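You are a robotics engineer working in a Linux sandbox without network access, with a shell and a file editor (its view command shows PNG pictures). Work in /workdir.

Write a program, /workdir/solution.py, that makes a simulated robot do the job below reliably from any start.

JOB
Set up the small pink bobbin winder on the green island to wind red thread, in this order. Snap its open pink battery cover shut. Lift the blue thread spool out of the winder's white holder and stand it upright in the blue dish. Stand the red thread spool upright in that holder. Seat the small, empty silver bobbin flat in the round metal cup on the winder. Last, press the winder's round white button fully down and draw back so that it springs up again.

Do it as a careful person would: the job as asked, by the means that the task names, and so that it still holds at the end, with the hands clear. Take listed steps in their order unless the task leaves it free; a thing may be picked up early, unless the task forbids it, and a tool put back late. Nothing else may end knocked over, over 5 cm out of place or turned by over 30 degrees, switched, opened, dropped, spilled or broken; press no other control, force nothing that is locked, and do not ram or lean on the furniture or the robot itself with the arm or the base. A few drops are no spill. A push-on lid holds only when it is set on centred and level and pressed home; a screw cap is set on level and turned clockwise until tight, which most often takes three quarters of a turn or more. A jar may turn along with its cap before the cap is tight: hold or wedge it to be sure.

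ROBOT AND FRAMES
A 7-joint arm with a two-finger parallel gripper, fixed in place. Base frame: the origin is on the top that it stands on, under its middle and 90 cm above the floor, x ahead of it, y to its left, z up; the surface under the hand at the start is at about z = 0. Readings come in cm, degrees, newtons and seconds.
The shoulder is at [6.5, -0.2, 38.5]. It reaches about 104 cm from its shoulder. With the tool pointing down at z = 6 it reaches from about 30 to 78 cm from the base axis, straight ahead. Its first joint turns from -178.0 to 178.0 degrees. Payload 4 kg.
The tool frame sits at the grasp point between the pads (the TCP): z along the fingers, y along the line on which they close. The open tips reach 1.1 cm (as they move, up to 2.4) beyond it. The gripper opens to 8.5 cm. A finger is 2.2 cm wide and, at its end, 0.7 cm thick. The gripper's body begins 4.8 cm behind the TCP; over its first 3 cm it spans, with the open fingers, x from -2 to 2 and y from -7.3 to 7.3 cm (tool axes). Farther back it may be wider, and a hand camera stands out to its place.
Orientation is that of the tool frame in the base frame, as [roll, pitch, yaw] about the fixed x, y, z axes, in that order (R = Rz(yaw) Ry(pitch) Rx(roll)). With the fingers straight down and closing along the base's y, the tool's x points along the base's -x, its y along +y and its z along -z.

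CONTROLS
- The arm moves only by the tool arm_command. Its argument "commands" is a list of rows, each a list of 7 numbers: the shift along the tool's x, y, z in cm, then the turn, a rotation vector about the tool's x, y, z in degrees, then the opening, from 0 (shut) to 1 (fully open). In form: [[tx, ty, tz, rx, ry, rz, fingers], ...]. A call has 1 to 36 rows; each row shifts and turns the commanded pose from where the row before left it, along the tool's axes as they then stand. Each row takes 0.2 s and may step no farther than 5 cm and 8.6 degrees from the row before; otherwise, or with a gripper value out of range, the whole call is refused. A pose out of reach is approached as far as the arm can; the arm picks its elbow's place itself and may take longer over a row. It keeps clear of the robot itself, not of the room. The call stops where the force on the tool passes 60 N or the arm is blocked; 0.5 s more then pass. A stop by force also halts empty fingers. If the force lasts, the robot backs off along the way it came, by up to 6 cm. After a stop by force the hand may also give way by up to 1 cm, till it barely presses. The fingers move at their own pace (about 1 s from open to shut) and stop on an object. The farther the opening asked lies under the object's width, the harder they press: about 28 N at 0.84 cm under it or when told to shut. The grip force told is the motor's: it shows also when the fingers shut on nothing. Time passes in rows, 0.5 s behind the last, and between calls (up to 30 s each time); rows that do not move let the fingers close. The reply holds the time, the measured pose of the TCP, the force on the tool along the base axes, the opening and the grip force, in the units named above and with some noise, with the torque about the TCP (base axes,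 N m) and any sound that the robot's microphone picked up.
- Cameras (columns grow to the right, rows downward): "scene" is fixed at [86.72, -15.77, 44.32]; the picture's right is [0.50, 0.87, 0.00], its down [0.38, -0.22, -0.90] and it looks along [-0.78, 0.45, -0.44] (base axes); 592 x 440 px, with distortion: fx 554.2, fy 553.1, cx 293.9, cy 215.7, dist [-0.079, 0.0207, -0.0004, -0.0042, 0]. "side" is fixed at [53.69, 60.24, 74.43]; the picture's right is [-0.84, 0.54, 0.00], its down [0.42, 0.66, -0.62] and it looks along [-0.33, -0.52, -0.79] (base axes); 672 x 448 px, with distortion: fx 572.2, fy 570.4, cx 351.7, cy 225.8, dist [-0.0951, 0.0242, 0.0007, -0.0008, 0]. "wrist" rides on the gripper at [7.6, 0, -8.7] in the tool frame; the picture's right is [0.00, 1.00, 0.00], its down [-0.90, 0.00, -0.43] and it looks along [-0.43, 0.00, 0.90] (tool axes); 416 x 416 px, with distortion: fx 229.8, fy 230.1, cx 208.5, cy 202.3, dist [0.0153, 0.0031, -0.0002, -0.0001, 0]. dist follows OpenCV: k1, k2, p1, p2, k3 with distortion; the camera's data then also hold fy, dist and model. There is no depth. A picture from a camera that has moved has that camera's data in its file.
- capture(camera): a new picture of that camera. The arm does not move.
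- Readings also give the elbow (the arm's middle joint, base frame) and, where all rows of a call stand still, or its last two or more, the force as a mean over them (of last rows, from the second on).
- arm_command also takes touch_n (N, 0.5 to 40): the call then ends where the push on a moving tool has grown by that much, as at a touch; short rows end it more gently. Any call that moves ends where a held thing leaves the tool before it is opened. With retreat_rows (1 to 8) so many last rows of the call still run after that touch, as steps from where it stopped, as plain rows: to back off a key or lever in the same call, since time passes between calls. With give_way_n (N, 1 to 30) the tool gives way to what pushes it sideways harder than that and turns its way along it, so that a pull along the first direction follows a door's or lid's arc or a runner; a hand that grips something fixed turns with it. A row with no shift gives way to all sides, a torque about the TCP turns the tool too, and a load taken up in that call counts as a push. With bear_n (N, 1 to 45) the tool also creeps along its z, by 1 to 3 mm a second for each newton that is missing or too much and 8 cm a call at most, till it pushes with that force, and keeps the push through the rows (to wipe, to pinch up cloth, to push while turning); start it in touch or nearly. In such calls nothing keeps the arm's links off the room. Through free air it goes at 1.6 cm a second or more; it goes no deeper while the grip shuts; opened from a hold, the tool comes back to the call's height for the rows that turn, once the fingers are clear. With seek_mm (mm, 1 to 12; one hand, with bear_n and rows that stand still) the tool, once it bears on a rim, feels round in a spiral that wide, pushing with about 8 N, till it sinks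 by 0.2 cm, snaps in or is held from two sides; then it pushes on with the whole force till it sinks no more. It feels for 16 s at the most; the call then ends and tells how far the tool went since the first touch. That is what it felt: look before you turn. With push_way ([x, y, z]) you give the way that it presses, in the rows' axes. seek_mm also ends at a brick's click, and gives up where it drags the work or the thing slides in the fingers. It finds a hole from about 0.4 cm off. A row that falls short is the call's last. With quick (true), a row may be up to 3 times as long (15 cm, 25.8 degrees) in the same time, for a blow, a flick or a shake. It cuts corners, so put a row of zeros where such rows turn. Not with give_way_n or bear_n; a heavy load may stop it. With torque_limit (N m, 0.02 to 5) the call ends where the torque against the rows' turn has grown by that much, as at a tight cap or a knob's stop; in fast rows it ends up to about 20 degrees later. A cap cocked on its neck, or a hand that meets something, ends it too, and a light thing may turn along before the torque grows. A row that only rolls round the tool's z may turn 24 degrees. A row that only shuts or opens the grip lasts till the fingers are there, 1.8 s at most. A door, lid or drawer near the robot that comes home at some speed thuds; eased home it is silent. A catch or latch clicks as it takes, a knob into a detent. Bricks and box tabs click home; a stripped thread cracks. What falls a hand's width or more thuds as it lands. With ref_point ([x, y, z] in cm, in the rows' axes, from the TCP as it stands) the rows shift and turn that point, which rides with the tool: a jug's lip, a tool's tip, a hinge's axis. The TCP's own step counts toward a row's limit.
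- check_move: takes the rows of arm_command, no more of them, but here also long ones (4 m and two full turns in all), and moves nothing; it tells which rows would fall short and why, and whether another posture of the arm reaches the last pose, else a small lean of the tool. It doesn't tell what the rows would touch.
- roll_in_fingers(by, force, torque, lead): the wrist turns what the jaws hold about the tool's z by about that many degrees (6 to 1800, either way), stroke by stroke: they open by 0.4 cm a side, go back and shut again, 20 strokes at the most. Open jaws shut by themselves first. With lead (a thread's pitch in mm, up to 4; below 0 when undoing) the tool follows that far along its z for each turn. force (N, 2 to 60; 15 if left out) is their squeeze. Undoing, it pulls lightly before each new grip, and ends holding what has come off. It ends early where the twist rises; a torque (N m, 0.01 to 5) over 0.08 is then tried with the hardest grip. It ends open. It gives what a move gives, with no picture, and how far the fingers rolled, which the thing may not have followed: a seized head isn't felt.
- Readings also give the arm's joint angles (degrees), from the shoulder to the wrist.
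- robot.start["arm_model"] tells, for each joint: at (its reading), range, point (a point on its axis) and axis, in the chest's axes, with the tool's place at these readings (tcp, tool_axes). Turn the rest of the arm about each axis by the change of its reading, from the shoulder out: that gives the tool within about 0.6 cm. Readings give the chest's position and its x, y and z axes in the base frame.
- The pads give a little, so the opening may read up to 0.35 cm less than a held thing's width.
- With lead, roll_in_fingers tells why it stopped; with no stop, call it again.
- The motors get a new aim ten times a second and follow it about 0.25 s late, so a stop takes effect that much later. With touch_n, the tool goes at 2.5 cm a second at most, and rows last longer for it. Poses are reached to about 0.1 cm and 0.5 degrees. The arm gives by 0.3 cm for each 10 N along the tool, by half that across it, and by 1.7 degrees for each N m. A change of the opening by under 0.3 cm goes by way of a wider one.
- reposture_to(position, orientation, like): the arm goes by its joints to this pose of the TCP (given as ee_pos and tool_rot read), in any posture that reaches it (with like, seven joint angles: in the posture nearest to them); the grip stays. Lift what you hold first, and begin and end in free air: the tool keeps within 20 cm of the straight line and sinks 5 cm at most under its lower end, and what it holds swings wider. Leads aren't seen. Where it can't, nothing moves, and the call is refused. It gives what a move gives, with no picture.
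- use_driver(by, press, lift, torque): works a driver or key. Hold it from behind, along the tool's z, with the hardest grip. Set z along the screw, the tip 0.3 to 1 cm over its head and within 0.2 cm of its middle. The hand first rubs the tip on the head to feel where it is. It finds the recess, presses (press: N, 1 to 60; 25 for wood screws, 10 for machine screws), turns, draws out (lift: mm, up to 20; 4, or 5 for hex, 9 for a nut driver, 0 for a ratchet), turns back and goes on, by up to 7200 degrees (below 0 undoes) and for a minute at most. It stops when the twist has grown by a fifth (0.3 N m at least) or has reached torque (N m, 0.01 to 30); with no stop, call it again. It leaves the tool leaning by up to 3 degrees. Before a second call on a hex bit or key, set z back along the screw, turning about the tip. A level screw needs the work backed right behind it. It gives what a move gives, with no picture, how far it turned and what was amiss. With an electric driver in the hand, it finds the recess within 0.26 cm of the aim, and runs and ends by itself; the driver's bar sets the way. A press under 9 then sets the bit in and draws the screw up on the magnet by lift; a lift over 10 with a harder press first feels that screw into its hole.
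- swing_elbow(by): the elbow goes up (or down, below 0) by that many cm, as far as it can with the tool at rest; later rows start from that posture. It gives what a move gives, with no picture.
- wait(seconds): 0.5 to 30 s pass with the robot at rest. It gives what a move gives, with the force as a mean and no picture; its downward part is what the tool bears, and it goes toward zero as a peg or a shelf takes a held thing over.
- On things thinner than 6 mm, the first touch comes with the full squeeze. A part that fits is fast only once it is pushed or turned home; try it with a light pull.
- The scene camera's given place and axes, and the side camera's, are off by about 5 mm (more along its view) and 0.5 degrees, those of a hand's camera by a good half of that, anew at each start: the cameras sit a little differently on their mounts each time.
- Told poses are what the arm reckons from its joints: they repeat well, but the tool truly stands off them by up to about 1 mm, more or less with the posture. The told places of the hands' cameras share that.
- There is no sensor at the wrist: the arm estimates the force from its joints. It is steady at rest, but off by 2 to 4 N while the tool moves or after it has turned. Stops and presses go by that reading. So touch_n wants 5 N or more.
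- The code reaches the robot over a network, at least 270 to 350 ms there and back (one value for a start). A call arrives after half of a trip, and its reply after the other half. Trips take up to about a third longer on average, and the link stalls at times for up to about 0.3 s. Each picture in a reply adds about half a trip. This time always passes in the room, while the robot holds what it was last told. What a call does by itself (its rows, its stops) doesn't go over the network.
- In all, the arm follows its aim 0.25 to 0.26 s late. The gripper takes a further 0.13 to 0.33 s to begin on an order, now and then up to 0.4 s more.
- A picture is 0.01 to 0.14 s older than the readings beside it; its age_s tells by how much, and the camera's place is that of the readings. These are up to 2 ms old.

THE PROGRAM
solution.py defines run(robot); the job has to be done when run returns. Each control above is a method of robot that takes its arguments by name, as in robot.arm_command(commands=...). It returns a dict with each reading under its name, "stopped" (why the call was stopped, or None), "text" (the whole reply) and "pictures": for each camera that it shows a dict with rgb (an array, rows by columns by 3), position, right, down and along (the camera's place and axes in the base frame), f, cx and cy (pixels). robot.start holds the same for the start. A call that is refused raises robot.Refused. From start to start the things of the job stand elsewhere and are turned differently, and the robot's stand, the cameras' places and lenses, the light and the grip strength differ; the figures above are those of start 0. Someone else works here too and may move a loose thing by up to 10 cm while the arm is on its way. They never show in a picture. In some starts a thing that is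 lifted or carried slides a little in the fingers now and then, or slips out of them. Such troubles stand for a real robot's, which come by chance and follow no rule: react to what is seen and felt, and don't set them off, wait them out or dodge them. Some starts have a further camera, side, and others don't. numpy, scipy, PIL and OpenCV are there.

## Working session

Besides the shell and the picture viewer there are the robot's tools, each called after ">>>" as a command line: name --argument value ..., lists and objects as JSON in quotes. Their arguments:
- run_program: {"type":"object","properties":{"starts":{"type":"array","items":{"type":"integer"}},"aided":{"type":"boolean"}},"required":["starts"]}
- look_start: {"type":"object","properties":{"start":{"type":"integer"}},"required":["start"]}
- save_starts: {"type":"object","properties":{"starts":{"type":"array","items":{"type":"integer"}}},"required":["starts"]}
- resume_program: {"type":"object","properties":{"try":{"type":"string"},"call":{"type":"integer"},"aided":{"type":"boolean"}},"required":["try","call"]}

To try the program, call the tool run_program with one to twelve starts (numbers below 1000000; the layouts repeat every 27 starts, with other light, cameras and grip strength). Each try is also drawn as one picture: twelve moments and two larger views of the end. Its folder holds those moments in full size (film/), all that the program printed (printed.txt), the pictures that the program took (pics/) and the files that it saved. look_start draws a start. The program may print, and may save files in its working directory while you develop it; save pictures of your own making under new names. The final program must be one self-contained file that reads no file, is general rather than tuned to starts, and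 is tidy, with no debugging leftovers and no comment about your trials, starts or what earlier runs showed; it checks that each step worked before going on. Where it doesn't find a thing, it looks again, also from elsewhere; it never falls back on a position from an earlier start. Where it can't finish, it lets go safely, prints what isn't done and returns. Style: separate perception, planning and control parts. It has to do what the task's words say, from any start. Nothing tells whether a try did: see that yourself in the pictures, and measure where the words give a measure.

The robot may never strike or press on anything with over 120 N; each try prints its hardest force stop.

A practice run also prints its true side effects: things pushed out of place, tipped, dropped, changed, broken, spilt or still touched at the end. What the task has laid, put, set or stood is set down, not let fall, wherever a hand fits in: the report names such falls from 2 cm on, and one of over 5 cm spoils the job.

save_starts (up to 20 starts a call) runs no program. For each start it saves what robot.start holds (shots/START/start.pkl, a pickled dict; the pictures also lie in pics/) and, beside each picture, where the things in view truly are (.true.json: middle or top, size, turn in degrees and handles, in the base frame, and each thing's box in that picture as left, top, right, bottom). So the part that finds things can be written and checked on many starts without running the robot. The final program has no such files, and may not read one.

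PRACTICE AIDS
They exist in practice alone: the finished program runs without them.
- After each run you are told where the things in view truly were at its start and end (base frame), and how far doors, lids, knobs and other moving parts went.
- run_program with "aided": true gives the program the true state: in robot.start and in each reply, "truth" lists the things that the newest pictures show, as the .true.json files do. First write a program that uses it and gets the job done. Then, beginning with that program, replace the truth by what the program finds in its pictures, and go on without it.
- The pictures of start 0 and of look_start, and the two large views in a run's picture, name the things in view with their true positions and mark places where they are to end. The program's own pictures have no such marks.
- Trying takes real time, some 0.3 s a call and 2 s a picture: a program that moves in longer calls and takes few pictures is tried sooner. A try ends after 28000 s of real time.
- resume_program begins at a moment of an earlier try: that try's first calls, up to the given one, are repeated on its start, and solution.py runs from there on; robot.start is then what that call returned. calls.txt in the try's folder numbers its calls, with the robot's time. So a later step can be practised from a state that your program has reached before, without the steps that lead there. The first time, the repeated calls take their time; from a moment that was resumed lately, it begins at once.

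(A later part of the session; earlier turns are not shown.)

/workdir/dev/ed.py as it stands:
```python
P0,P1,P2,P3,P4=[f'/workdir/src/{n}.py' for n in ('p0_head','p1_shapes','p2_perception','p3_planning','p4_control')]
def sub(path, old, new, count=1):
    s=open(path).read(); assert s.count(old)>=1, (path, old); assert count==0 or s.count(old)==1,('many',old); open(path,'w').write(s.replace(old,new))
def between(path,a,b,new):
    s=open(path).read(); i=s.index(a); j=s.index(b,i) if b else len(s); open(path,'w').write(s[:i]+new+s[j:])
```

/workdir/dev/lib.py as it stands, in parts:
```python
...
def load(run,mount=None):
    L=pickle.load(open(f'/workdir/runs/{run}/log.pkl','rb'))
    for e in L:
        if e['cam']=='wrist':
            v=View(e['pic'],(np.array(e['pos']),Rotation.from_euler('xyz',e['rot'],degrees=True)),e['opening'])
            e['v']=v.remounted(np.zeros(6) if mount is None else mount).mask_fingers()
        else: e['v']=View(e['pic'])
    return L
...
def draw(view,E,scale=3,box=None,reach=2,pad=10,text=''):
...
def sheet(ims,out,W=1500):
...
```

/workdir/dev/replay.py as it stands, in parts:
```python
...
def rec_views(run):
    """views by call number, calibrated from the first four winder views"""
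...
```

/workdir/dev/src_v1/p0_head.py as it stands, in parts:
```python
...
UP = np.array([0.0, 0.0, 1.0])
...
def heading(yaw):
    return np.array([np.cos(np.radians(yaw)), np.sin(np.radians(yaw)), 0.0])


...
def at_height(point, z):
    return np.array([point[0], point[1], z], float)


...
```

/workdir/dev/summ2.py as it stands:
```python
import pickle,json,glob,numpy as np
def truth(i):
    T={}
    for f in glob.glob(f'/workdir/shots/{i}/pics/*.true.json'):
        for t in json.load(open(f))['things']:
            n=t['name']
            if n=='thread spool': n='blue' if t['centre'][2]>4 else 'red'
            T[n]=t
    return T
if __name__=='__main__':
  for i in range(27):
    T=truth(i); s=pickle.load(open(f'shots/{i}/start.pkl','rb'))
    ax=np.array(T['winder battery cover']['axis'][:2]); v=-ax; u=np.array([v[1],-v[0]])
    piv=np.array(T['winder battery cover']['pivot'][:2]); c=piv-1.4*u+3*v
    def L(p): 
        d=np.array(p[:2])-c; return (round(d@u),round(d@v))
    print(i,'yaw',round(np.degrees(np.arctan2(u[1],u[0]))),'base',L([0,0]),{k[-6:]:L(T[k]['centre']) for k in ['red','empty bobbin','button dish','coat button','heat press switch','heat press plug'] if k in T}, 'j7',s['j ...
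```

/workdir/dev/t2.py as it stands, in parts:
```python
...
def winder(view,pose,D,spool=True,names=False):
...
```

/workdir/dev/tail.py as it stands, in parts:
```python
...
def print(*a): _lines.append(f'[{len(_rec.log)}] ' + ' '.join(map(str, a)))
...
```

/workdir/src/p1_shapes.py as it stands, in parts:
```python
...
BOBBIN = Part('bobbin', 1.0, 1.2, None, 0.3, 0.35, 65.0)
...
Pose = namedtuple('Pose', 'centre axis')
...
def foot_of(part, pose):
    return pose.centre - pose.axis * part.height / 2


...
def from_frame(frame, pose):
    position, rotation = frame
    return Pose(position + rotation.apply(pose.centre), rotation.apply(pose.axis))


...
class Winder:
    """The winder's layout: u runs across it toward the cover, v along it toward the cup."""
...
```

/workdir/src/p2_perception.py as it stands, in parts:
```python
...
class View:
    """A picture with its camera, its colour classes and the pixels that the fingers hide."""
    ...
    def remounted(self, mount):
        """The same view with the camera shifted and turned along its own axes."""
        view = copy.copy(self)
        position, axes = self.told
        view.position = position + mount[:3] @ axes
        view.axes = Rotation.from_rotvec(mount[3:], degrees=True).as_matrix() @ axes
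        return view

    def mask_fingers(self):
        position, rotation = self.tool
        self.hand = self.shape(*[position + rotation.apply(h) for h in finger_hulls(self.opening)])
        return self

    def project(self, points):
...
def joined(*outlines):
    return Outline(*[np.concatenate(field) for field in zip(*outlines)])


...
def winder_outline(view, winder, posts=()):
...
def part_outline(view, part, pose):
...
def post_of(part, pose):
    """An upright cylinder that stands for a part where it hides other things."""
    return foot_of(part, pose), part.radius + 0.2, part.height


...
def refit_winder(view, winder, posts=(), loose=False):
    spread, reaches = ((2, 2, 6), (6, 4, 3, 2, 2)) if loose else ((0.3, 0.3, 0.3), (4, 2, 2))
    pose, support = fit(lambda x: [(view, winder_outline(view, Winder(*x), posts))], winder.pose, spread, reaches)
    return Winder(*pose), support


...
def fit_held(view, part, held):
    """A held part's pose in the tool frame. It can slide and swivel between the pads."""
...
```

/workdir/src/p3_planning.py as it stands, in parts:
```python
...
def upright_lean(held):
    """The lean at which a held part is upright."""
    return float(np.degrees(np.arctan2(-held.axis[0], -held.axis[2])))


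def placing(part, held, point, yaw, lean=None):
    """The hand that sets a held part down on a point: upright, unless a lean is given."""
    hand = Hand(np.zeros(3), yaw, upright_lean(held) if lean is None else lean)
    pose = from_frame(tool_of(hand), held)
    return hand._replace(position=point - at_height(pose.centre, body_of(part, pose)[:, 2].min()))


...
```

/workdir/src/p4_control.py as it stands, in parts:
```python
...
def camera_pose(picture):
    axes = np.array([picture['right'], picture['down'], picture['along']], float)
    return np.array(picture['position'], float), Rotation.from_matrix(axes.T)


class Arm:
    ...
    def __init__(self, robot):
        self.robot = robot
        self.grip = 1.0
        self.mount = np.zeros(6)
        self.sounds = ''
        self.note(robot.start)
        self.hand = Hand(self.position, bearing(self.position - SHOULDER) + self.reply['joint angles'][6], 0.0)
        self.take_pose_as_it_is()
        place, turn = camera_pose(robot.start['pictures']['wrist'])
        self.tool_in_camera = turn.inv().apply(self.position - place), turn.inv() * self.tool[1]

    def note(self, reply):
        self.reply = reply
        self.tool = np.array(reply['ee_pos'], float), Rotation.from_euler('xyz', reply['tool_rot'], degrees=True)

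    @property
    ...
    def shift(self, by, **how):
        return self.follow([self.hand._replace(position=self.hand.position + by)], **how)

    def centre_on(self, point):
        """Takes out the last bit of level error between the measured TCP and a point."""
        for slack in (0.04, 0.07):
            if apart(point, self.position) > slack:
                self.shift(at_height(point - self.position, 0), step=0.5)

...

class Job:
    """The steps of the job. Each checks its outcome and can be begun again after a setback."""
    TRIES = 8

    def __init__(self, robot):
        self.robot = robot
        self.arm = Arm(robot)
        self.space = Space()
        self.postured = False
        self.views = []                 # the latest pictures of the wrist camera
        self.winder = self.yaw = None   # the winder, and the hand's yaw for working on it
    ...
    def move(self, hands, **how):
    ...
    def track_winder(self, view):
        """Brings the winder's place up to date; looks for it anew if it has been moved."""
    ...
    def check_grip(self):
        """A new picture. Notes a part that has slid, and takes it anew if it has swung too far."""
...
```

```bash
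cd /workdir && cat dev/lib.py dev/tail.py build.sh; grep -h calibrated runs/01[012]*/notes.txt
```

```text
import glob,pickle,sys,time
for f in sorted(glob.glob('/workdir/src/p[0-9]*.py')): exec(compile(open(f).read(),f,'exec'))
sys.path.insert(0,'/workdir/dev')
from summ2 import truth
def load(run,mount=None):
    L=pickle.load(open(f'/workdir/runs/{run}/log.pkl','rb'))
    for e in L:
        if e['cam']=='wrist':
            v=View(e['pic'],(np.array(e['pos']),Rotation.from_euler('xyz',e['rot'],degrees=True)),e['opening'])
            e['v']=v.remounted(np.zeros(6) if mount is None else mount).mask_fingers()
        else: e['v']=View(e['pic'])
    return L
def tw(L):
    for e in L:
        for t in e['truth']:
            if t['name']=='bobbin winder': return np.array([*t['centre'][:2],t['yaw']-90])
def draw(view,E,scale=3,box=None,reach=2,pad=10,text=''):
    im=cv2.resize(view.rgb.astype(np.uint8),None,fx=scale,fy=scale,interpolation=cv2.INTER_CUBIC)
    tg,n,w,seen=nearest_edges(view,E,reach); px=view.project(E.points)
    for p,t,k,s in zip(px,tg,w,seen):
        if s: cv2.circle(im,tuple(np.round((p+.5)*scale-.5).astype(int).tolist()),1,(0,255,0) if k>0 and np.linalg.norm(p-t)<1 else (255,0,0),-1)
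    if box is None:
        q=px[seen] if seen.any() else px; box=(*np.maximum(q.min(0)-pad,0).astype(int),*np.maximum(q.max(0)+pad,1).astype(int))
    im=im[box[1]*scale:box[3]*scale,box[0]*scale:box[2]*scale].copy()
    if text and im.size: cv2.putText(im,text,(2,12),0,.42,(0,0,255),1)
    return im
def sheet(ims,out,W=1500):
    from PIL import Image
    x=y=h=0; P=[]
    for im in ims:
        if im.size==0: continue
        if x+im.shape[1]>W: x=0;y+=h;h=0
        P.append((im,x,y)); x+=im.shape[1]+2; h=max(h,im.shape[0]+2)
    S=Image.new('RGB',(W,y+h))
    for im,x,y in P: S.paste(Image.fromarray(im),(x,y))
    S.save(out)


# ---- development wrapper: records every call for offline replay
import pickle as _pickle, traceback as _tb, builtins as _b
_run = run
class _Rec:
    def __init__(s, robot): s._r = robot; s.start = robot.start; s.Refused = robot.Refused; s.log = []
    def __getattr__(s, name):
        def call(**kw):
            try: r = getattr(s._r, name)(**kw)
            except s._r.Refused as e:
                s.log.append((name, kw, str(e))); raise
            s.log.append((name, kw, dict(r))); return r
        return call
_lines = []
def print(*a): _lines.append(f'[{len(_rec.log)}] ' + ' '.join(map(str, a)))
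def run(robot):
    global _rec
    _rec = _Rec(robot)
    try: _run(_rec)
    except Exception: print(_tb.format_exc())
    _pickle.dump((dict(robot.start), _rec.log), open('rec.pkl', 'wb')); open('notes.txt', 'w').write('\n'.join(_lines) + '\n')
#!/bin/bash
cd /workdir; cat src/p[0-9]*.py > solution.py
[ "$1" = final ] || cat dev/tail.py $2 >> solution.py
python3 -m pyflakes solution.py 2>/dev/null; python3 -c "import ast;ast.parse(open('solution.py').read())"; wc -l solution.py
[19] calibrated [43.   18.33  0.  ] [-0.03  0.06 -0.41 -0.09  0.19 -0.01] 0.93
[23] calibrated [4.3050e+01 3.0000e-02 3.5996e+02] [ 0.03  0.02 -0.48 -0.14  0.03  0.01] 0.92
[24] calibrated [51.45  9.37 44.91] [ 0.16  0.18 -0.7  -0.07  0.09 -0.03] 0.93
[21] calibrated [43.01  3.03  0.27] [ 0.24 -0.07 -0.12 -0.32 -0.13 -0.01] 0.93
```

```bash
cd /workdir/dev && cat > t24.py <<'E'
# held-bobbin views near the cup with overlays
from replay import *
import lib
run=sys.argv[1]; V,W=rec_views(run); ims=[]
for i in map(int,sys.argv[2:]):
    v=V[i]; held=Pose(np.array([0,0,2.36-0.05]),-UP)
    best=max((fit_held(v,BOBBIN,Pose(np.array([x,0,z]),-UP)) for x in (-.1,0,.1) for z in (2.3,2.4,2.5)),key=lambda r:r[1])
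    held=best[0]; p=from_frame(v.tool,held)
    w,s=refit_winder(v,W,[post_of(BOBBIN,p)])
    print(i,held.centre.round(2),round(upright_lean(held),1),round(best[1],2),'W',w.pose.round(2),round(s,2),'foot-cup',(foot_of(BOBBIN,p)-w.cup).round(2))
    c=v.project(p.centre).astype(int); box=(c[0]-75,c[1]-85,c[0]+75,c[1]+45)
    ims.append(draw(v,joined(winder_outline(v,w,[post_of(BOBBIN,p)]),part_outline(v,BOBBIN,p)),5,box,text=str(i)))
sheet(ims,'a.png',1510)
E
python3 t24.py 012_start18 183 186 188 198
```

```text
183 [ 0.08 -0.04  2.3 ] -0.4 0.97 W [51.42  9.34 44.86] 0.05 foot-cup [-7.15 30.96  5.58]
186 [ 0.08 -0.04  2.3 ] -0.4 1.0 W [51.5   9.35 44.59] 0.85 foot-cup [ 0.09 -0.08  5.55]
188 [ 0.08 -0.03  2.3 ] -0.3 0.94 W [51.51  9.35 44.58] 0.71 foot-cup [ 0.12 -0.21  1.29]
198 [-0.03 -0.04  2.45] 3.1 1.0 W [51.49  9.38 44.61] 0.72 foot-cup [-0.   -0.2   1.14]
```

View /workdir/dev/a.png

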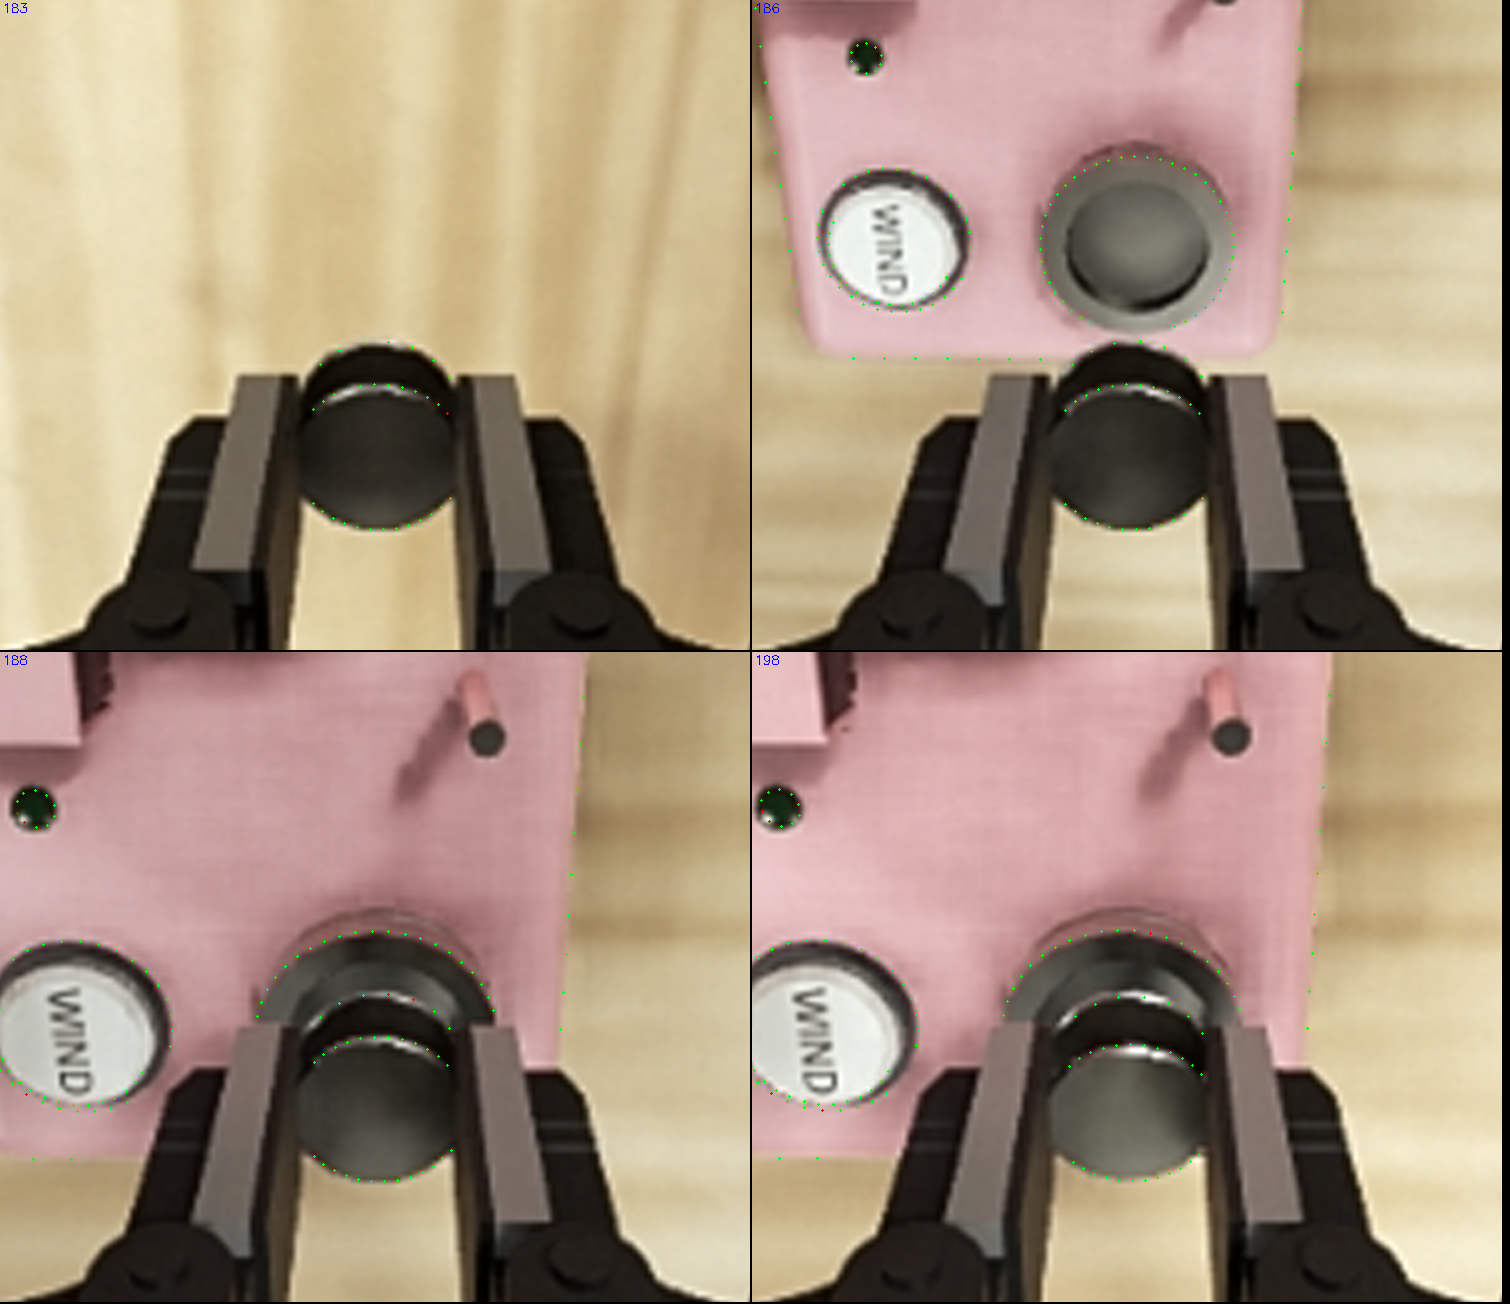

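```bash
cd /workdir/dev && cat > exact.py <<'E'
# exact replay with the run's own program: exact(run) -> module dict, with hooks
import pickle,traceback,numpy as np
class Done(BaseException): pass
class Fake:
    class Refused(Exception): pass
    def __init__(s,run):
        s.start,s.log=pickle.load(open(f'/workdir/runs/{run}/rec.pkl','rb')); s.i=0
    def __getattr__(s,name):
        def call(**kw):
            if s.i>=len(s.log): raise Done('end of log')
            n,k,r=s.log[s.i]
            if n!=name: raise Done(f'diverged at {s.i+1}: {name} vs {n}')
            s.i+=1
            if isinstance(r,str): raise s.Refused(r)
            return r
        return call
def exact(run):
    """gives the program's globals and a list of (call, view, held, winder, part) after each tracking of the winder"""
    src=open(f'/workdir/runs/{run}/solution.py').read().split('# ---- development wrapper')[0]
    G={'print':lambda *a:None}; exec(src,G); f=Fake(run); out=[]; allv={}
    J=G['Job']; tw=J.track_winder; lk=J.look
    def track(self,view):
        tw(self,view); out.append((f.i,view,self.held,self.winder,self.part))
    def look(self):
        v=lk(self); allv[f.i]=v; return v
    J.track_winder=track; J.look=look
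    try: G['run'](f)
    except Done as e: print(e)
    return G,out,allv
E
cat > t25.py <<'E'
from exact import *
import sys
for run in sys.argv[1:]:
    G,out,V=exact(run); print(run)
    for i,v,h,w,p in out:
        if h is None: print(i,w.pose.round(2)); continue
        pose=G['from_frame'](v.tool,h); seat=w.cup if p.thread is None else w.holder
        print(i,w.pose.round(2),p.name,h.centre.round(2),round(G['upright_lean'](h),1),(G['foot_of'](p,pose)-seat).round(2))
E
python3 t25.py 012_start18 012_start0 012_start4; grep -h '"name": "bobbin winder"' -A12 ../shots/18/pics/*scene.true.json | tr -d ' \n' | cut -c1-400
```

```text
012_start18
26 [51.43  9.37 44.88]
55 [51.49  9.39 44.68]
120 [51.49  9.34 44.67] red spool [ 0.39 -0.08  1.89] 27.3 [ 0.02 -0.03  5.94]
122 [51.45  9.4  44.67] red spool [ 0.39 -0.08  1.89] 27.5 [ 0.08 -0.08  2.12]
186 [51.5   9.36 44.59] bobbin [ 0.01 -0.06  2.38] -0.5 [ 0.05 -0.02  5.47]
188 [51.51  9.36 44.56] bobbin [-0.01 -0.07  2.38] -0.7 [ 0.08 -0.13  1.22]
193 [51.51  9.38 44.57] bobbin [-0.05 -0.07  2.38] -0.4 [ 0.05 -0.17  1.18]
198 [51.49  9.4  44.59] bobbin [-0.06 -0.07  2.38] -0.1 [-0.03 -0.15  1.21]
203 [51.48  9.37 44.6 ] bobbin [-0.06 -0.06  2.38] 0.1 [ 0.05 -0.14  1.18]
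208 [51.5   9.37 44.6 ] bobbin [-0.04 -0.07  2.38] 0.1 [-0.02 -0.11  1.22]
220 [51.49  9.36 44.58]
012_start0
21 [43.   18.35 -0.06]
52 [43.01 18.34 -0.13]
98 [43.   18.34 -0.12] red spool [-0.04 -0.06  2.34] 0.4 [-0.03 -0.06  6.14]
100 [43.04 18.35 -0.12] red spool [-0.03 -0.06  2.34] 0.5 [-0.07 -0.08  2.36]
149 [43.01 18.33 -0.12] bobbin [ 0.05 -0.04  2.59] 9.4 [-0.    0.    5.35]
151 [43.01 18.33 -0.14] bobbin [ 0.06 -0.05  2.59] 9.3 [-0.04 -0.11  1.02]
156 [42.99 18.3   0.1 ] bobbin [ 0.11 -0.04  2.59] 9.3 [-0.   -0.07  1.14]
167 [42.98 18.28  0.18]
012_start4
24 [42.99  3.05  0.23]
56 [43.    3.05  0.19]
171 [42.99  3.02  0.22] red spool [0.07 0.06 2.24] 10.0 [-0.15  0.23  5.92]
173 [42.96  3.08  0.2 ] red spool [0.07 0.07 2.24] 10.0 [-0.1   0.13  2.13]
222 [43.02  2.99  0.22] bobbin [0.01 0.06 2.56] 9.6 [-0.03  0.02  5.63]
224 [43.01  3.01  0.26] bobbin [0.01 0.07 2.56] 9.6 [ 0.06 -0.09  1.31]
238 [43.02  3.03  0.25]
{"time_s":0.0,"things":[{"name":"winderbatterycover","centre":[54.7,8.5,7.2],"handles":[[54.6,8.4,8.3]],"moves":"turns","axis":[0.71,-0.71,0.0],"pivot":[54.5,8.3,5.3],"now":90.0,"shut_open":[0.0,90.0],"box":[223,206,231,228]},{"name":"threadspool","centre":[53.3,4.9,6.1],"size":[2.9,2.8,5.0],"yaw":45.0,"tilt":0,"foot_top_z":[3.6,8.6],"box":[237,204,249,223]},{"name":"buttondish","centre":[25.0,24.
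```

```bash
cd /workdir/dev && cat > t26.py <<'E'
from exact import *
import sys
run=sys.argv[1]; a,b=map(int,sys.argv[2:4])
G,out,V=exact(run); f=Fake(run); R=G['Rotation']
T={i:(h,w,p) for i,v,h,w,p in out}; cur=None
for i,(n,kw,r) in enumerate(f.log,1):
    if i in T: cur=T[i]
    if not a<=i<=b or n=='check_move' or cur is None or cur[0] is None: continue
    tool=V[i].tool if n=='capture' else (np.array(r['ee_pos']),R.from_euler('xyz',r['tool_rot'],degrees=True))
    h,w,p=cur; d=G['foot_of'](p,G['from_frame'](tool,h))-(w.cup if p.thread is None else w.holder); e=tool[1].as_euler('xyz',degrees=True)
    print(i,n[:3],tool[0].round(2),e.round(2),'along/side/z',np.round([d@G['heading'](e[2]),d@G['heading'](e[2]+90),d[2]],2), np.round(r.get('wrist_force',0),1), (r.get('stopped') or '')[:70])
E
python3 t26.py 012_start18 186 212;  python3 t26.py 012_start0 149 159
```

```text
186 cap [47.06 11.24 12.55] [-1.7982e+02 -1.0000e-02 -4.4980e+01] along/side/z [0.05 0.03 5.47] 0 
187 arm [47.05 11.23  8.28] [180.   -0.4 -45.5] along/side/z [0.07 0.   1.2 ] [1.2 1.  0.6] 
188 cap [47.09 11.12  8.29] [-179.91   -0.51  -45.5 ] along/side/z [ 0.15 -0.04  1.22] 0 
189 arm [46.95 11.36  8.31] [-179.9   -0.4  -45.5] along/side/z [-0.12  0.03  1.23] [1.2 0.5 0.1] 
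190 arm [47.04 11.29  8.33] [-179.9   -0.4  -45.5] along/side/z [-0.01  0.04  1.25] [1.1 0.7 0.5] 
191 arm [47.   11.36  7.46] [180.   -0.4 -45.5] along/side/z [-0.09  0.06  0.38] [ 0.   0.1 -0.2] stopped in row 10: the force on the tool changed by as much as was ask
192 arm [47.05 11.22  8.28] [180.   -0.9 -45. ] along/side/z [ 0.07 -0.01  1.2 ] [ 0.8 -1.2 -1.8] 
193 cap [47.08 11.11  8.25] [179.98  -0.96 -45.  ] along/side/z [ 0.15 -0.09  1.18] 0 
194 arm [47.06 11.39  8.29] [180.   -0.9 -45. ] along/side/z [-0.06  0.11  1.21] [ 0.  -1.5 -0.9] 
195 arm [47.02 11.26  8.28] [180.   -0.9 -45. ] along/side/z [ 0.   -0.02  1.2 ] [ 0.  -1.6 -1.2] 
196 arm [47.06 11.29  7.47] [179.9  -0.9 -45. ] along/side/z [0.01 0.03 0.39] [-0.4  0.4  1.3] stopped in row 9: the force on the tool changed by as much as was aske
197 arm [46.98 11.21  8.32] [-180.    -0.4  -45.5] along/side/z [-0.02 -0.08  1.24] [ 0.5  0.6 -0.6] 
198 cap [47.   11.11  8.29] [-179.98   -0.41  -45.45] along/side/z [ 0.09 -0.12  1.21] 0 
199 arm [47.22 11.39  8.29] [-180.    -0.4  -45.5] along/side/z [0.04 0.23 1.21] [-0.1  0.5  0.5] 
200 arm [47.23 11.22  8.29] [-180.    -0.4  -45.5] along/side/z [0.17 0.11 1.21] [0.2 1.3 0.5] 
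201 arm [47.27 11.22  7.52] [-180.    -0.4  -45.5] along/side/z [0.2  0.14 0.44] [-1.2 -1.   0.6] stopped in row 9: the force on the tool changed by as much as was aske
202 arm [47.07 11.24  8.25] [180.   -0.3 -45. ] along/side/z [0.04 0.01 1.17] [ 0.9 -0.5 -1. ] 
203 cap [47.07 11.11  8.26] [-179.99   -0.4   -44.98] along/side/z [ 0.13 -0.06  1.18] 0 
204 arm [46.87 11.32  8.25] [180.   -0.3 -45. ] along/side/z [-0.16 -0.05  1.17] [ 1.2 -0.7 -0.4] 
205 arm [46.79 11.25  8.25] [180.   -0.3 -45. ] along/side/z [-0.17 -0.16  1.17] [ 1.7 -0.6 -0.4] 
206 arm [46.83 11.26  7.58] [180.   -0.3 -45. ] along/side/z [-0.15 -0.12  0.5 ] [-0.8 -0.3  0.1] stopped in row 10: the force on the tool changed by as much as was ask
207 arm [47.   11.24  8.29] [-1.799e+02  1.000e-01 -4.550e+01] along/side/z [-0.04 -0.01  1.21] [-0.3  0.  -1.3] 
208 cap [47.01 11.12  8.29] [-1.7992e+02  1.1000e-01 -4.5470e+01] along/side/z [ 0.06 -0.1   1.22] 0 
209 arm [47.04 11.52  8.27] [-179.9    0.2  -45.5] along/side/z [-0.21  0.21  1.19] [-0.5  0.4 -1. ] 
210 arm [47.04 11.51  8.27] [-179.9    0.2  -45.5] along/side/z [-0.2   0.2   1.19] [-0.4  0.4 -1. ] 
211 arm [47.04 11.45  7.06] [-1.799e+02  1.000e-01 -4.550e+01] along/side/z [-0.15  0.16 -0.02] [1.3 0.  1.2] stopped in row 13: the force on the tool changed by as much as was ask
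212 arm [47.03 11.46  7.06] [-179.9    0.2  -45.5] along/side/z [-0.17  0.16 -0.02] [1.1 0.3 0.9] 
149 cap [41.18 22.46 12.61] [179.84   9.5  -90.57] along/side/z [-0.   -0.    5.35] 0 
150 arm [41.21 22.48  8.29] [179.7   9.1 -90.6] along/side/z [0.   0.02 1.03] [-0.9  0.2  1.5] 
151 cap [41.15 22.38  8.28] [179.55   9.09 -90.64] along/side/z [ 0.11 -0.04  1.02] 0 
152 arm [41.17 22.64  8.32] [179.7   9.1 -90.6] along/side/z [-0.15 -0.02  1.06] [-0.7 -0.8  1. ] 
153 arm [41.23 22.42  8.28] [179.7   9.1 -90.6] along/side/z [0.07 0.04 1.02] [-0.3  0.4  1. ] 
154 arm [41.16 22.44  7.68] [179.7   9.1 -90.6] along/side/z [ 0.05 -0.03  0.42] [-0.4 -0.5  0.7] stopped in row 9: the force on the tool changed by as much as was aske
155 arm [41.2  22.51  8.44] [-179.9    9.3  -90.5] along/side/z [-0.03  0.03  1.18] [ 1.4  1.  -1. ] 
156 cap [41.14 22.41  8.41] [-179.99    9.24  -90.55] along/side/z [ 0.07 -0.    1.14] 0 
157 arm [41.2  22.51  8.44] [-179.9    9.3  -90.5] along/side/z [-0.03  0.07  1.17] [ 1.4  1.  -1.1] 
158 arm [41.24 22.48  7.39] [-179.9    9.3  -90.6] along/side/z [0.   0.11 0.12] [-1.2  0.3  0.9] stopped in row 11: the force on the tool changed by as much as was ask
159 arm [41.24 22.5   7.38] [-179.9    9.3  -90.5] along/side/z [-0.02  0.11  0.11] [-0.9  0.2  0.5] 
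```

```bash
cd /workdir/dev && cat > t27.py <<'E'
from exact import *
import sys
from scipy.spatial.transform import Rotation as R
np.set_printoptions(suppress=True,linewidth=170)
for run in sys.argv[1:]:
    f=Fake(run); print(run)
    def rel(r,pic):
        rot=R.from_euler('xyz',r['tool_rot'],degrees=True); p=np.array(r['ee_pos'])
        return rot.inv().apply(np.array(pic['position'])-p), rot.inv().apply(pic['along'])
    print('start',f.start['ee_pos'],f.start['tool_rot'],*[x.round(3) for x in rel(f.start,f.start['pictures']['wrist'])])
    last=None;k=0
    for i,(n,kw,r) in enumerate(f.log,1):
        if n=='capture' and kw['camera']=='wrist':
            if k==0: print(list(r.keys()), r['text'])
            if k%3==0: print(i,last['ee_pos'],last['tool_rot'],*[x.round(3) for x in rel(last,r['pictures']['wrist'])])
            k+=1
        elif isinstance(r,dict) and 'ee_pos' in r: last=r
E
python3 t27.py 012_start18 012_start4
```

```text
012_start18
start [38.73, 41.26, 28.78] [-180.0, 0.0, 180.0] [ 7.6  -0.06 -8.7 ] [-0.431  0.     0.902]
['stopped', 'text', 'taken', 'pictures'] taken
8 [52.62, 6.05, 29.03] [-179.7, -0.1, -80.0] [ 7.665 -0.007 -8.687] [-0.429  0.     0.903]
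22 [53.59, 11.49, 14.52] [-179.7, 0.1, -130.4] [ 7.62  -0.07  -8.703] [-0.431  0.002  0.902]
35 [56.38, 12.13, 14.5] [179.7, -0.4, -45.2] [ 7.698 -0.023 -8.717] [-0.431 -0.001  0.902]
51 [49.94, 17.33, 29.02] [-179.9, 0.2, 20.2] [ 7.667  0.004 -8.687] [-0.431 -0.     0.902]
62 [53.29, 4.95, 14.31] [-179.9, 0.2, -45.0] [ 7.698  0.006 -8.697] [-0.43   0.001  0.903]
69 [25.25, 24.91, 6.3] [179.9, 1.0, 75.3] [ 7.602  0.049 -8.694] [-0.43   0.     0.903]
85 [67.54, 3.45, 28.94] [179.9, 0.3, -100.3] [ 7.657  0.008 -8.7  ] [-0.43   0.001  0.903]
97 [53.44, -7.63, 29.02] [-179.9, 0.1, -120.0] [ 7.634 -0.067 -8.673] [-0.43   0.     0.903]
110 [67.59, 7.21, 4.52] [-180.0, 27.9, -149.8] [ 7.595 -0.022 -8.728] [-0.43  -0.     0.903]
122 [53.73, 4.56, 10.11] [-179.9, 26.9, -45.4] [ 7.657  0.037 -8.695] [-0.431  0.001  0.902]
137 [42.34, 33.37, 29.15] [-180.0, -0.2, -139.9] [ 7.635 -0.042 -8.703] [-0.431  0.     0.903]
154 [44.44, 35.4, 10.95] [-179.8, 0.1, -105.1] [ 7.64  -0.066 -8.683] [-0.431  0.     0.903]
170 [41.54, 45.64, 29.02] [-179.9, 0.0, 60.1] [ 7.62   0.056 -8.72 ] [-0.43   0.001  0.903]
183 [39.67, 42.23, 12.58] [-180.0, 0.2, 45.0] [ 7.606  0.099 -8.717] [-0.429 -0.     0.903]
193 [47.05, 11.22, 8.28] [180.0, -0.9, -45.0] [ 7.689 -0.    -8.68 ] [-0.43   0.     0.903]
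208 [47.0, 11.24, 8.29] [-179.9, 0.1, -45.5] [ 7.7    0.009 -8.703] [-0.431  0.001  0.902]
220 [49.83, 14.46, 14.52] [179.9, 0.4, -45.4] [ 7.661  0.018 -8.694] [-0.43  -0.001  0.903]
012_start4
start [53.78, 7.96, 31.07] [180.0, 0.1, -180.0] [ 7.655  0.03  -8.683] [-0.429  0.     0.903]
['stopped', 'text', 'taken', 'pictures'] taken
9 [44.37, -0.54, 29.02] [179.9, 0.1, -80.0] [ 7.574 -0.007 -8.683] [-0.43   0.002  0.903]
19 [40.21, 3.68, 14.47] [179.9, 0.3, -4.9] [ 7.619 -0.03  -8.68 ] [-0.431  0.001  0.902]
33 [48.45, 1.61, 14.52] [-179.8, 0.1, -89.9] [ 7.625  0.043 -8.684] [-0.429  0.     0.903]
47 [50.83, 30.43, 29.02] [179.7, -0.2, 119.9] [ 7.652  0.01  -8.703] [-0.431 -0.     0.903]
58 [41.16, -1.28, 8.24] [-180.0, 0.2, -90.0] [ 7.61   0.02  -8.707] [-0.43   0.     0.903]
66 [52.96, 27.05, 9.26] [-179.7, 0.5, -75.3] [ 7.577 -0.013 -8.697] [-0.43   0.001  0.903]
79 [59.16, -1.59, 29.09] [-179.9, 0.0, -79.9] [ 7.587 -0.015 -8.7  ] [-0.429  0.001  0.903]
93 [50.44, -11.67, 28.96] [179.8, 0.3, -120.3] [ 7.621  0.068 -8.68 ] [-0.429  0.001  0.903]
108 [55.22, 8.81, 28.98] [-180.0, -0.2, -180.0] [ 7.65   0.04  -8.703] [-0.43   0.     0.903]
121 [50.63, 22.53, 29.04] [179.7, -0.3, 119.8] [ 7.649  0.009 -8.68 ] [-0.431 -0.001  0.903]
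141 [55.08, 8.7, 29.04] [-179.8, 0.0, -179.9] [ 7.65   0.023 -8.69 ] [-0.429  0.     0.903]
154 [50.47, 22.37, 29.03] [179.7, -0.3, 120.0] [ 7.655  0.005 -8.7  ] [-0.43   0.001  0.903]
167 [58.11, 8.58, 14.29] [179.6, 10.0, 180.0] [ 7.621 -0.01  -8.665] [-0.429  0.001  0.903]
181 [41.23, -4.48, 14.46] [-180.0, 0.0, -89.9] [ 7.57  -0.007 -8.69 ] [-0.431  0.002  0.903]
194 [61.93, 13.69, 28.99] [-180.0, 0.0, -20.1] [ 7.652 -0.042 -8.7  ] [-0.431  0.002  0.902]
211 [58.1, 15.42, 11.01] [-179.8, 10.0, 105.3] [ 7.646 -0.001 -8.771] [-0.431 -0.     0.902]
222 [41.21, 7.06, 12.83] [179.9, 9.8, -89.7] [ 7.63  -0.008 -8.706] [-0.429  0.001  0.903]
233 [38.17, 7.61, 14.42] [-179.5, -0.1, 179.9] [ 7.615  0.041 -8.717] [-0.43   0.     0.903]
246 [45.65, 4.8, 14.43] [180.0, -0.1, -90.2] [ 7.595  0.014 -8.677] [-0.429  0.001  0.903]
```

```bash
cd /workdir && PYTHONPATH=dev python3 - <<'E'
from ed import *
sub(P4,"""        self.mount = np.zeros(6)
        self.sounds""","""        self.mount = np.zeros(6)        # the wrist camera's shift and turn on its mount
        self.offset = np.zeros(3)       # from the told TCP to where the camera's place puts it
        self.sounds""")
sub(P4,"""        self.tool = np.array(reply['ee_pos'], float), Rotation.from_euler('xyz', reply['tool_rot'], degrees=True)
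""","""        self.tool = reply['ee_pos'] + self.offset, Rotation.from_euler('xyz', reply['tool_rot'], degrees=True)
""")
between(P4,"    def look(self):\n        picture","\n\nclass Job",'''    def look(self):
        """A view of the wrist camera. From here on the tool's place is reckoned from the camera's."""
        picture = self.robot.capture(camera='wrist')['pictures']['wrist']
        place, turn = camera_pose(picture)
        position = place + turn.apply(self.tool_in_camera[0])
        change = position - self.position
        self.offset = self.offset + change
        self.hand = self.hand._replace(position=self.hand.position + change)
        self.aim = self.aim[0] + change, self.aim[1]
        self.tool = position, turn * self.tool_in_camera[1]
        return View(picture, self.tool, self.opening).remounted(self.mount).mask_fingers()
''')
E
cat > dev/x_probe.py <<'E'

def _run(robot):
    robot.start = dict(robot.start)
    pic = robot.capture(camera='wrist')['pictures']['wrist']
    robot.start['pictures'] = {'wrist': pic}
    job = Job(robot); arm = job.arm; job.postured = True
    arm.grip = 0.0; arm.hand = arm.hand._replace(yaw=-45.0)
    arm.mount = np.array([0.16, 0.18, -0.7, -0.07, 0.09, -0.03])
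    job.winder = Winder(51.51, 9.36, 44.56); job.yaw = -45.0; job.part = BOBBIN
    job.held = Pose(np.array([0.08, 0.0, 2.38]), -UP)
    def rel():
        d = foot_of(BOBBIN, from_frame(arm.tool, job.held)) - job.winder.cup
        return np.round([d @ heading(-45), d @ heading(45), d[2]], 2)
    def probe(a, s):
        job.move([placing(BOBBIN, job.held, at_height(job.winder.cup, 5.3), -45.0)], step=1.0)
        job.track_winder(job.check_grip())
        above = placing(BOBBIN, job.held, at_height(job.winder.cup, 5.3), -45.0)
        arm.centre_on(above.position + a * heading(-45) + s * heading(45))
        r0 = rel(); ok = arm.shift(-1.1 * UP, step=0.12, touch=5)
        print('PROBE', a, s, r0, rel(), 'IN' if ok else 'touch', np.round(arm.reply['wrist_force'], 1))
        return ok
    for da, ds in ((0, 1), (0, -1)):
        for r in (0.0, 0.08, 0.14, 0.2, 0.26):
            if not probe(-0.1 + r * da, r * ds): break
    for da, ds in ((-1, 0), (1, 0)):
        for r in (0.07, 0.14, 0.21, 0.28, 0.35):
            if not probe(-0.1 + r * da, r * ds): break
E
./build.sh dev dev/x_probe.py
```

```text
1723 solution.py
```

>>> resume_program --try "012_start18" --call 187

```text
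start 18: the program ran to its end; ended at 486 s after 34 calls; force stops 0; side effects: bobbin empty1 is still touched; picture: runs/013_start18/film.png
truly, at the start (base frame, cm): winder battery cover middle [54.7, 8.5, 7.2], turned to 90.0 degrees (shut 0.0, open 90.0); thread spool middle [53.3, 4.9, 6.1], turned 45.0 degrees; button dish middle [25.0, 24.7, 1.8], turned -67.0 degrees; thread spool middle [68.2, 7.6, 2.5], turned 124.0 degrees; winder spool holder top [53.3, 4.9, 3.6], turned 135.0 degrees; empty bobbin middle [44.7, 35.6, 0.6], turned -157.0 degrees; inside of the winder spindle top [47.0, 11.3, 4.1], turned 135.0 degrees; winder button middle [49.7, 14.5, 3.9], slid to -0.0 (shut 0.0, open 0.3); heat press switch middle [56.4, 40.7, 15.9], turned to -0.0 degrees (shut 0.0, open 50.0); heat press dial middle [52.7, 44.4, 5.5], turned to 0.0 degrees (shut 0.0, open 180.0); heat press lid middle [77.1, 48.8, 28.5], turned to 57.7 degrees (shut 0.0, open 58.0); heat press middle [72.3, 46.1, 8.5], turned -135.0 degrees; winder spindle middle [47.0, 11.3, 4.1], turned to 0.0 degrees (shut 0.0, open 360.0); bobbin winder middle [51.4, 9.4, 3.0], turned 135.0 degrees; rechargeable battery middle [55.3, 9.2, 4.3], turned 135.0 degrees
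truly, at the end (base frame, cm): winder battery cover middle [55.9, 9.6, 5.0], turned to -0.0 degrees (shut 0.0, open 90.0); thread spool middle [25.2, 24.9, 2.9], turned 165.0 degrees; button dish middle [25.0, 24.7, 1.8], turned -67.0 degrees; thread spool middle [53.2, 5.0, 6.1], turned -131.0 degrees; winder spool holder top [53.3, 4.9, 3.6], turned 135.0 degrees; empty bobbin middle [47.1, 11.2, 5.2], turned 106.0 degrees; inside of the winder spindle top [47.0, 11.3, 4.1], turned 135.0 degrees; winder button middle [49.8, 14.5, 3.9], slid to -0.0 (shut 0.0, open 0.3); winder spindle middle [47.0, 11.3, 4.1], turned to 11.8 degrees (shut 0.0, open 360.0); bobbin winder middle [51.5, 9.4, 3.0], turned 135.0 degrees; heat press cord middle [68.3, 19.5, 2.5]; heat press plug middle [70.9, 13.2, 12.7], turned -135.0 degrees; coat button middle [55.6, -13.2, 0.2], turned 45.0 degrees; heat press switch middle [56.4, 40.7, 15.9], turned to -0.0 degrees (shut 0.0, open 50.0); heat press dial middle [52.7, 44.4, 5.5], turned to 0.0 degrees (shut 0.0, open 180.0); heat press middle [72.3, 46.1, 8.5], turned -135.0 degrees
truly, parts that move: winder battery cover turns from 0 (shut) to 90 (open) degrees: 90 at the start, -0 to 90 on the way, -0 at the end; winder button slides from 0 (shut) to 3 (open) mm: -0 at the start, -0 to -0 on the way, -0 at the end; heat press switch turns from 0 (shut) to 50 (open) degrees: -0 at the start, -0 to -0 on the way, -0 at the end; heat press dial turns from 0 (shut) to 180 (open) degrees: 0 at the start, 0 to 0 on the way, 0 at the end; heat press lid turns from 0 (shut) to 58 (open) degrees: 57.7 at the start, 57.7 to 57.7 on the way, 57.7 at the end; winder spindle turns from 0 (shut) to 360 (open) degrees: 0 at the start, 0 to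 11.9 on the way, 11.8 at the end; top island drawer slides from 0 (shut) to 408 (open) mm: 0 at the start, 0 to 0 on the way, 0 at the end
```

```bash
cd /workdir && cat runs/013_start18/notes.txt
```

```text
[3] held 1.0 [ 0.01 -0.01  0.  ] -0.3
[3] winder 0.72 [ 0. -0.  0.]
[5] PROBE -0.1 0.0 [-0.11  0.05  1.15] [-0.09  0.06  0.4 ] touch [ 0.  -0.2  0.7]
[7] held 0.9 [-0.04 -0.01 -0.  ] -0.5
[7] winder 0.7 [-0.02  0.02 -0.01]
[9] PROBE -0.1 -0.0 [-0.09  0.04  1.23] [-0.04 -0.05  0.1 ] IN [0.5 1.2 0.4]
[11] held 0.84 [-0. -0. -0.] -0.8
[11] winder 0.71 [ 0.01 -0.01 -0.03]
[14] PROBE -0.1 -0.08 [-0.12 -0.08  1.28] [-0.11 -0.1   0.49] touch [-2.1 -1.2  1.1]
[16] held 0.87 [-0. -0.  0.] -1.0
[16] winder 0.73 [-0.01  0.    0.03]
[18] PROBE -0.17 0.0 [-0.17 -0.01  1.12] [-0.15  0.03  0.42] touch [-0.7  0.3  1.3]
[20] held 0.88 [ 0.   -0.01  0.  ] -1.2
[20] winder 0.76 [ 0.01  0.02 -0.03]
[22] PROBE -0.03 0.0 [-0.04 -0.    1.18] [0.06 0.02 0.09] IN [-0.2  0.5  1.5]
[24] held 0.84 [-0. -0.  0.] -1.4
[24] winder 0.76 [-0.03 -0.02 -0.  ]
[26] PROBE 0.04000000000000001 0.0 [0.08 0.03 1.22] [0.15 0.03 0.17] IN [-0.7  0.8 -0.1]
[28] held 0.84 [-0.  0.  0.] -1.6
[28] winder 0.78 [ 0.    0.01 -0.  ]
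[30] PROBE 0.10999999999999999 0.0 [ 0.09 -0.03  1.19] [0.12 0.05 0.09] IN [-0.2  0.6  0.6]
[32] held 0.88 [-0.  0.  0.] -1.7
[32] winder 0.74 [0.02 0.02 0.  ]
[34] PROBE 0.18000000000000002 0.0 [ 0.13 -0.05  1.26] [ 0.21 -0.03  0.56] touch [ 1.  -0.6  1.7]
```

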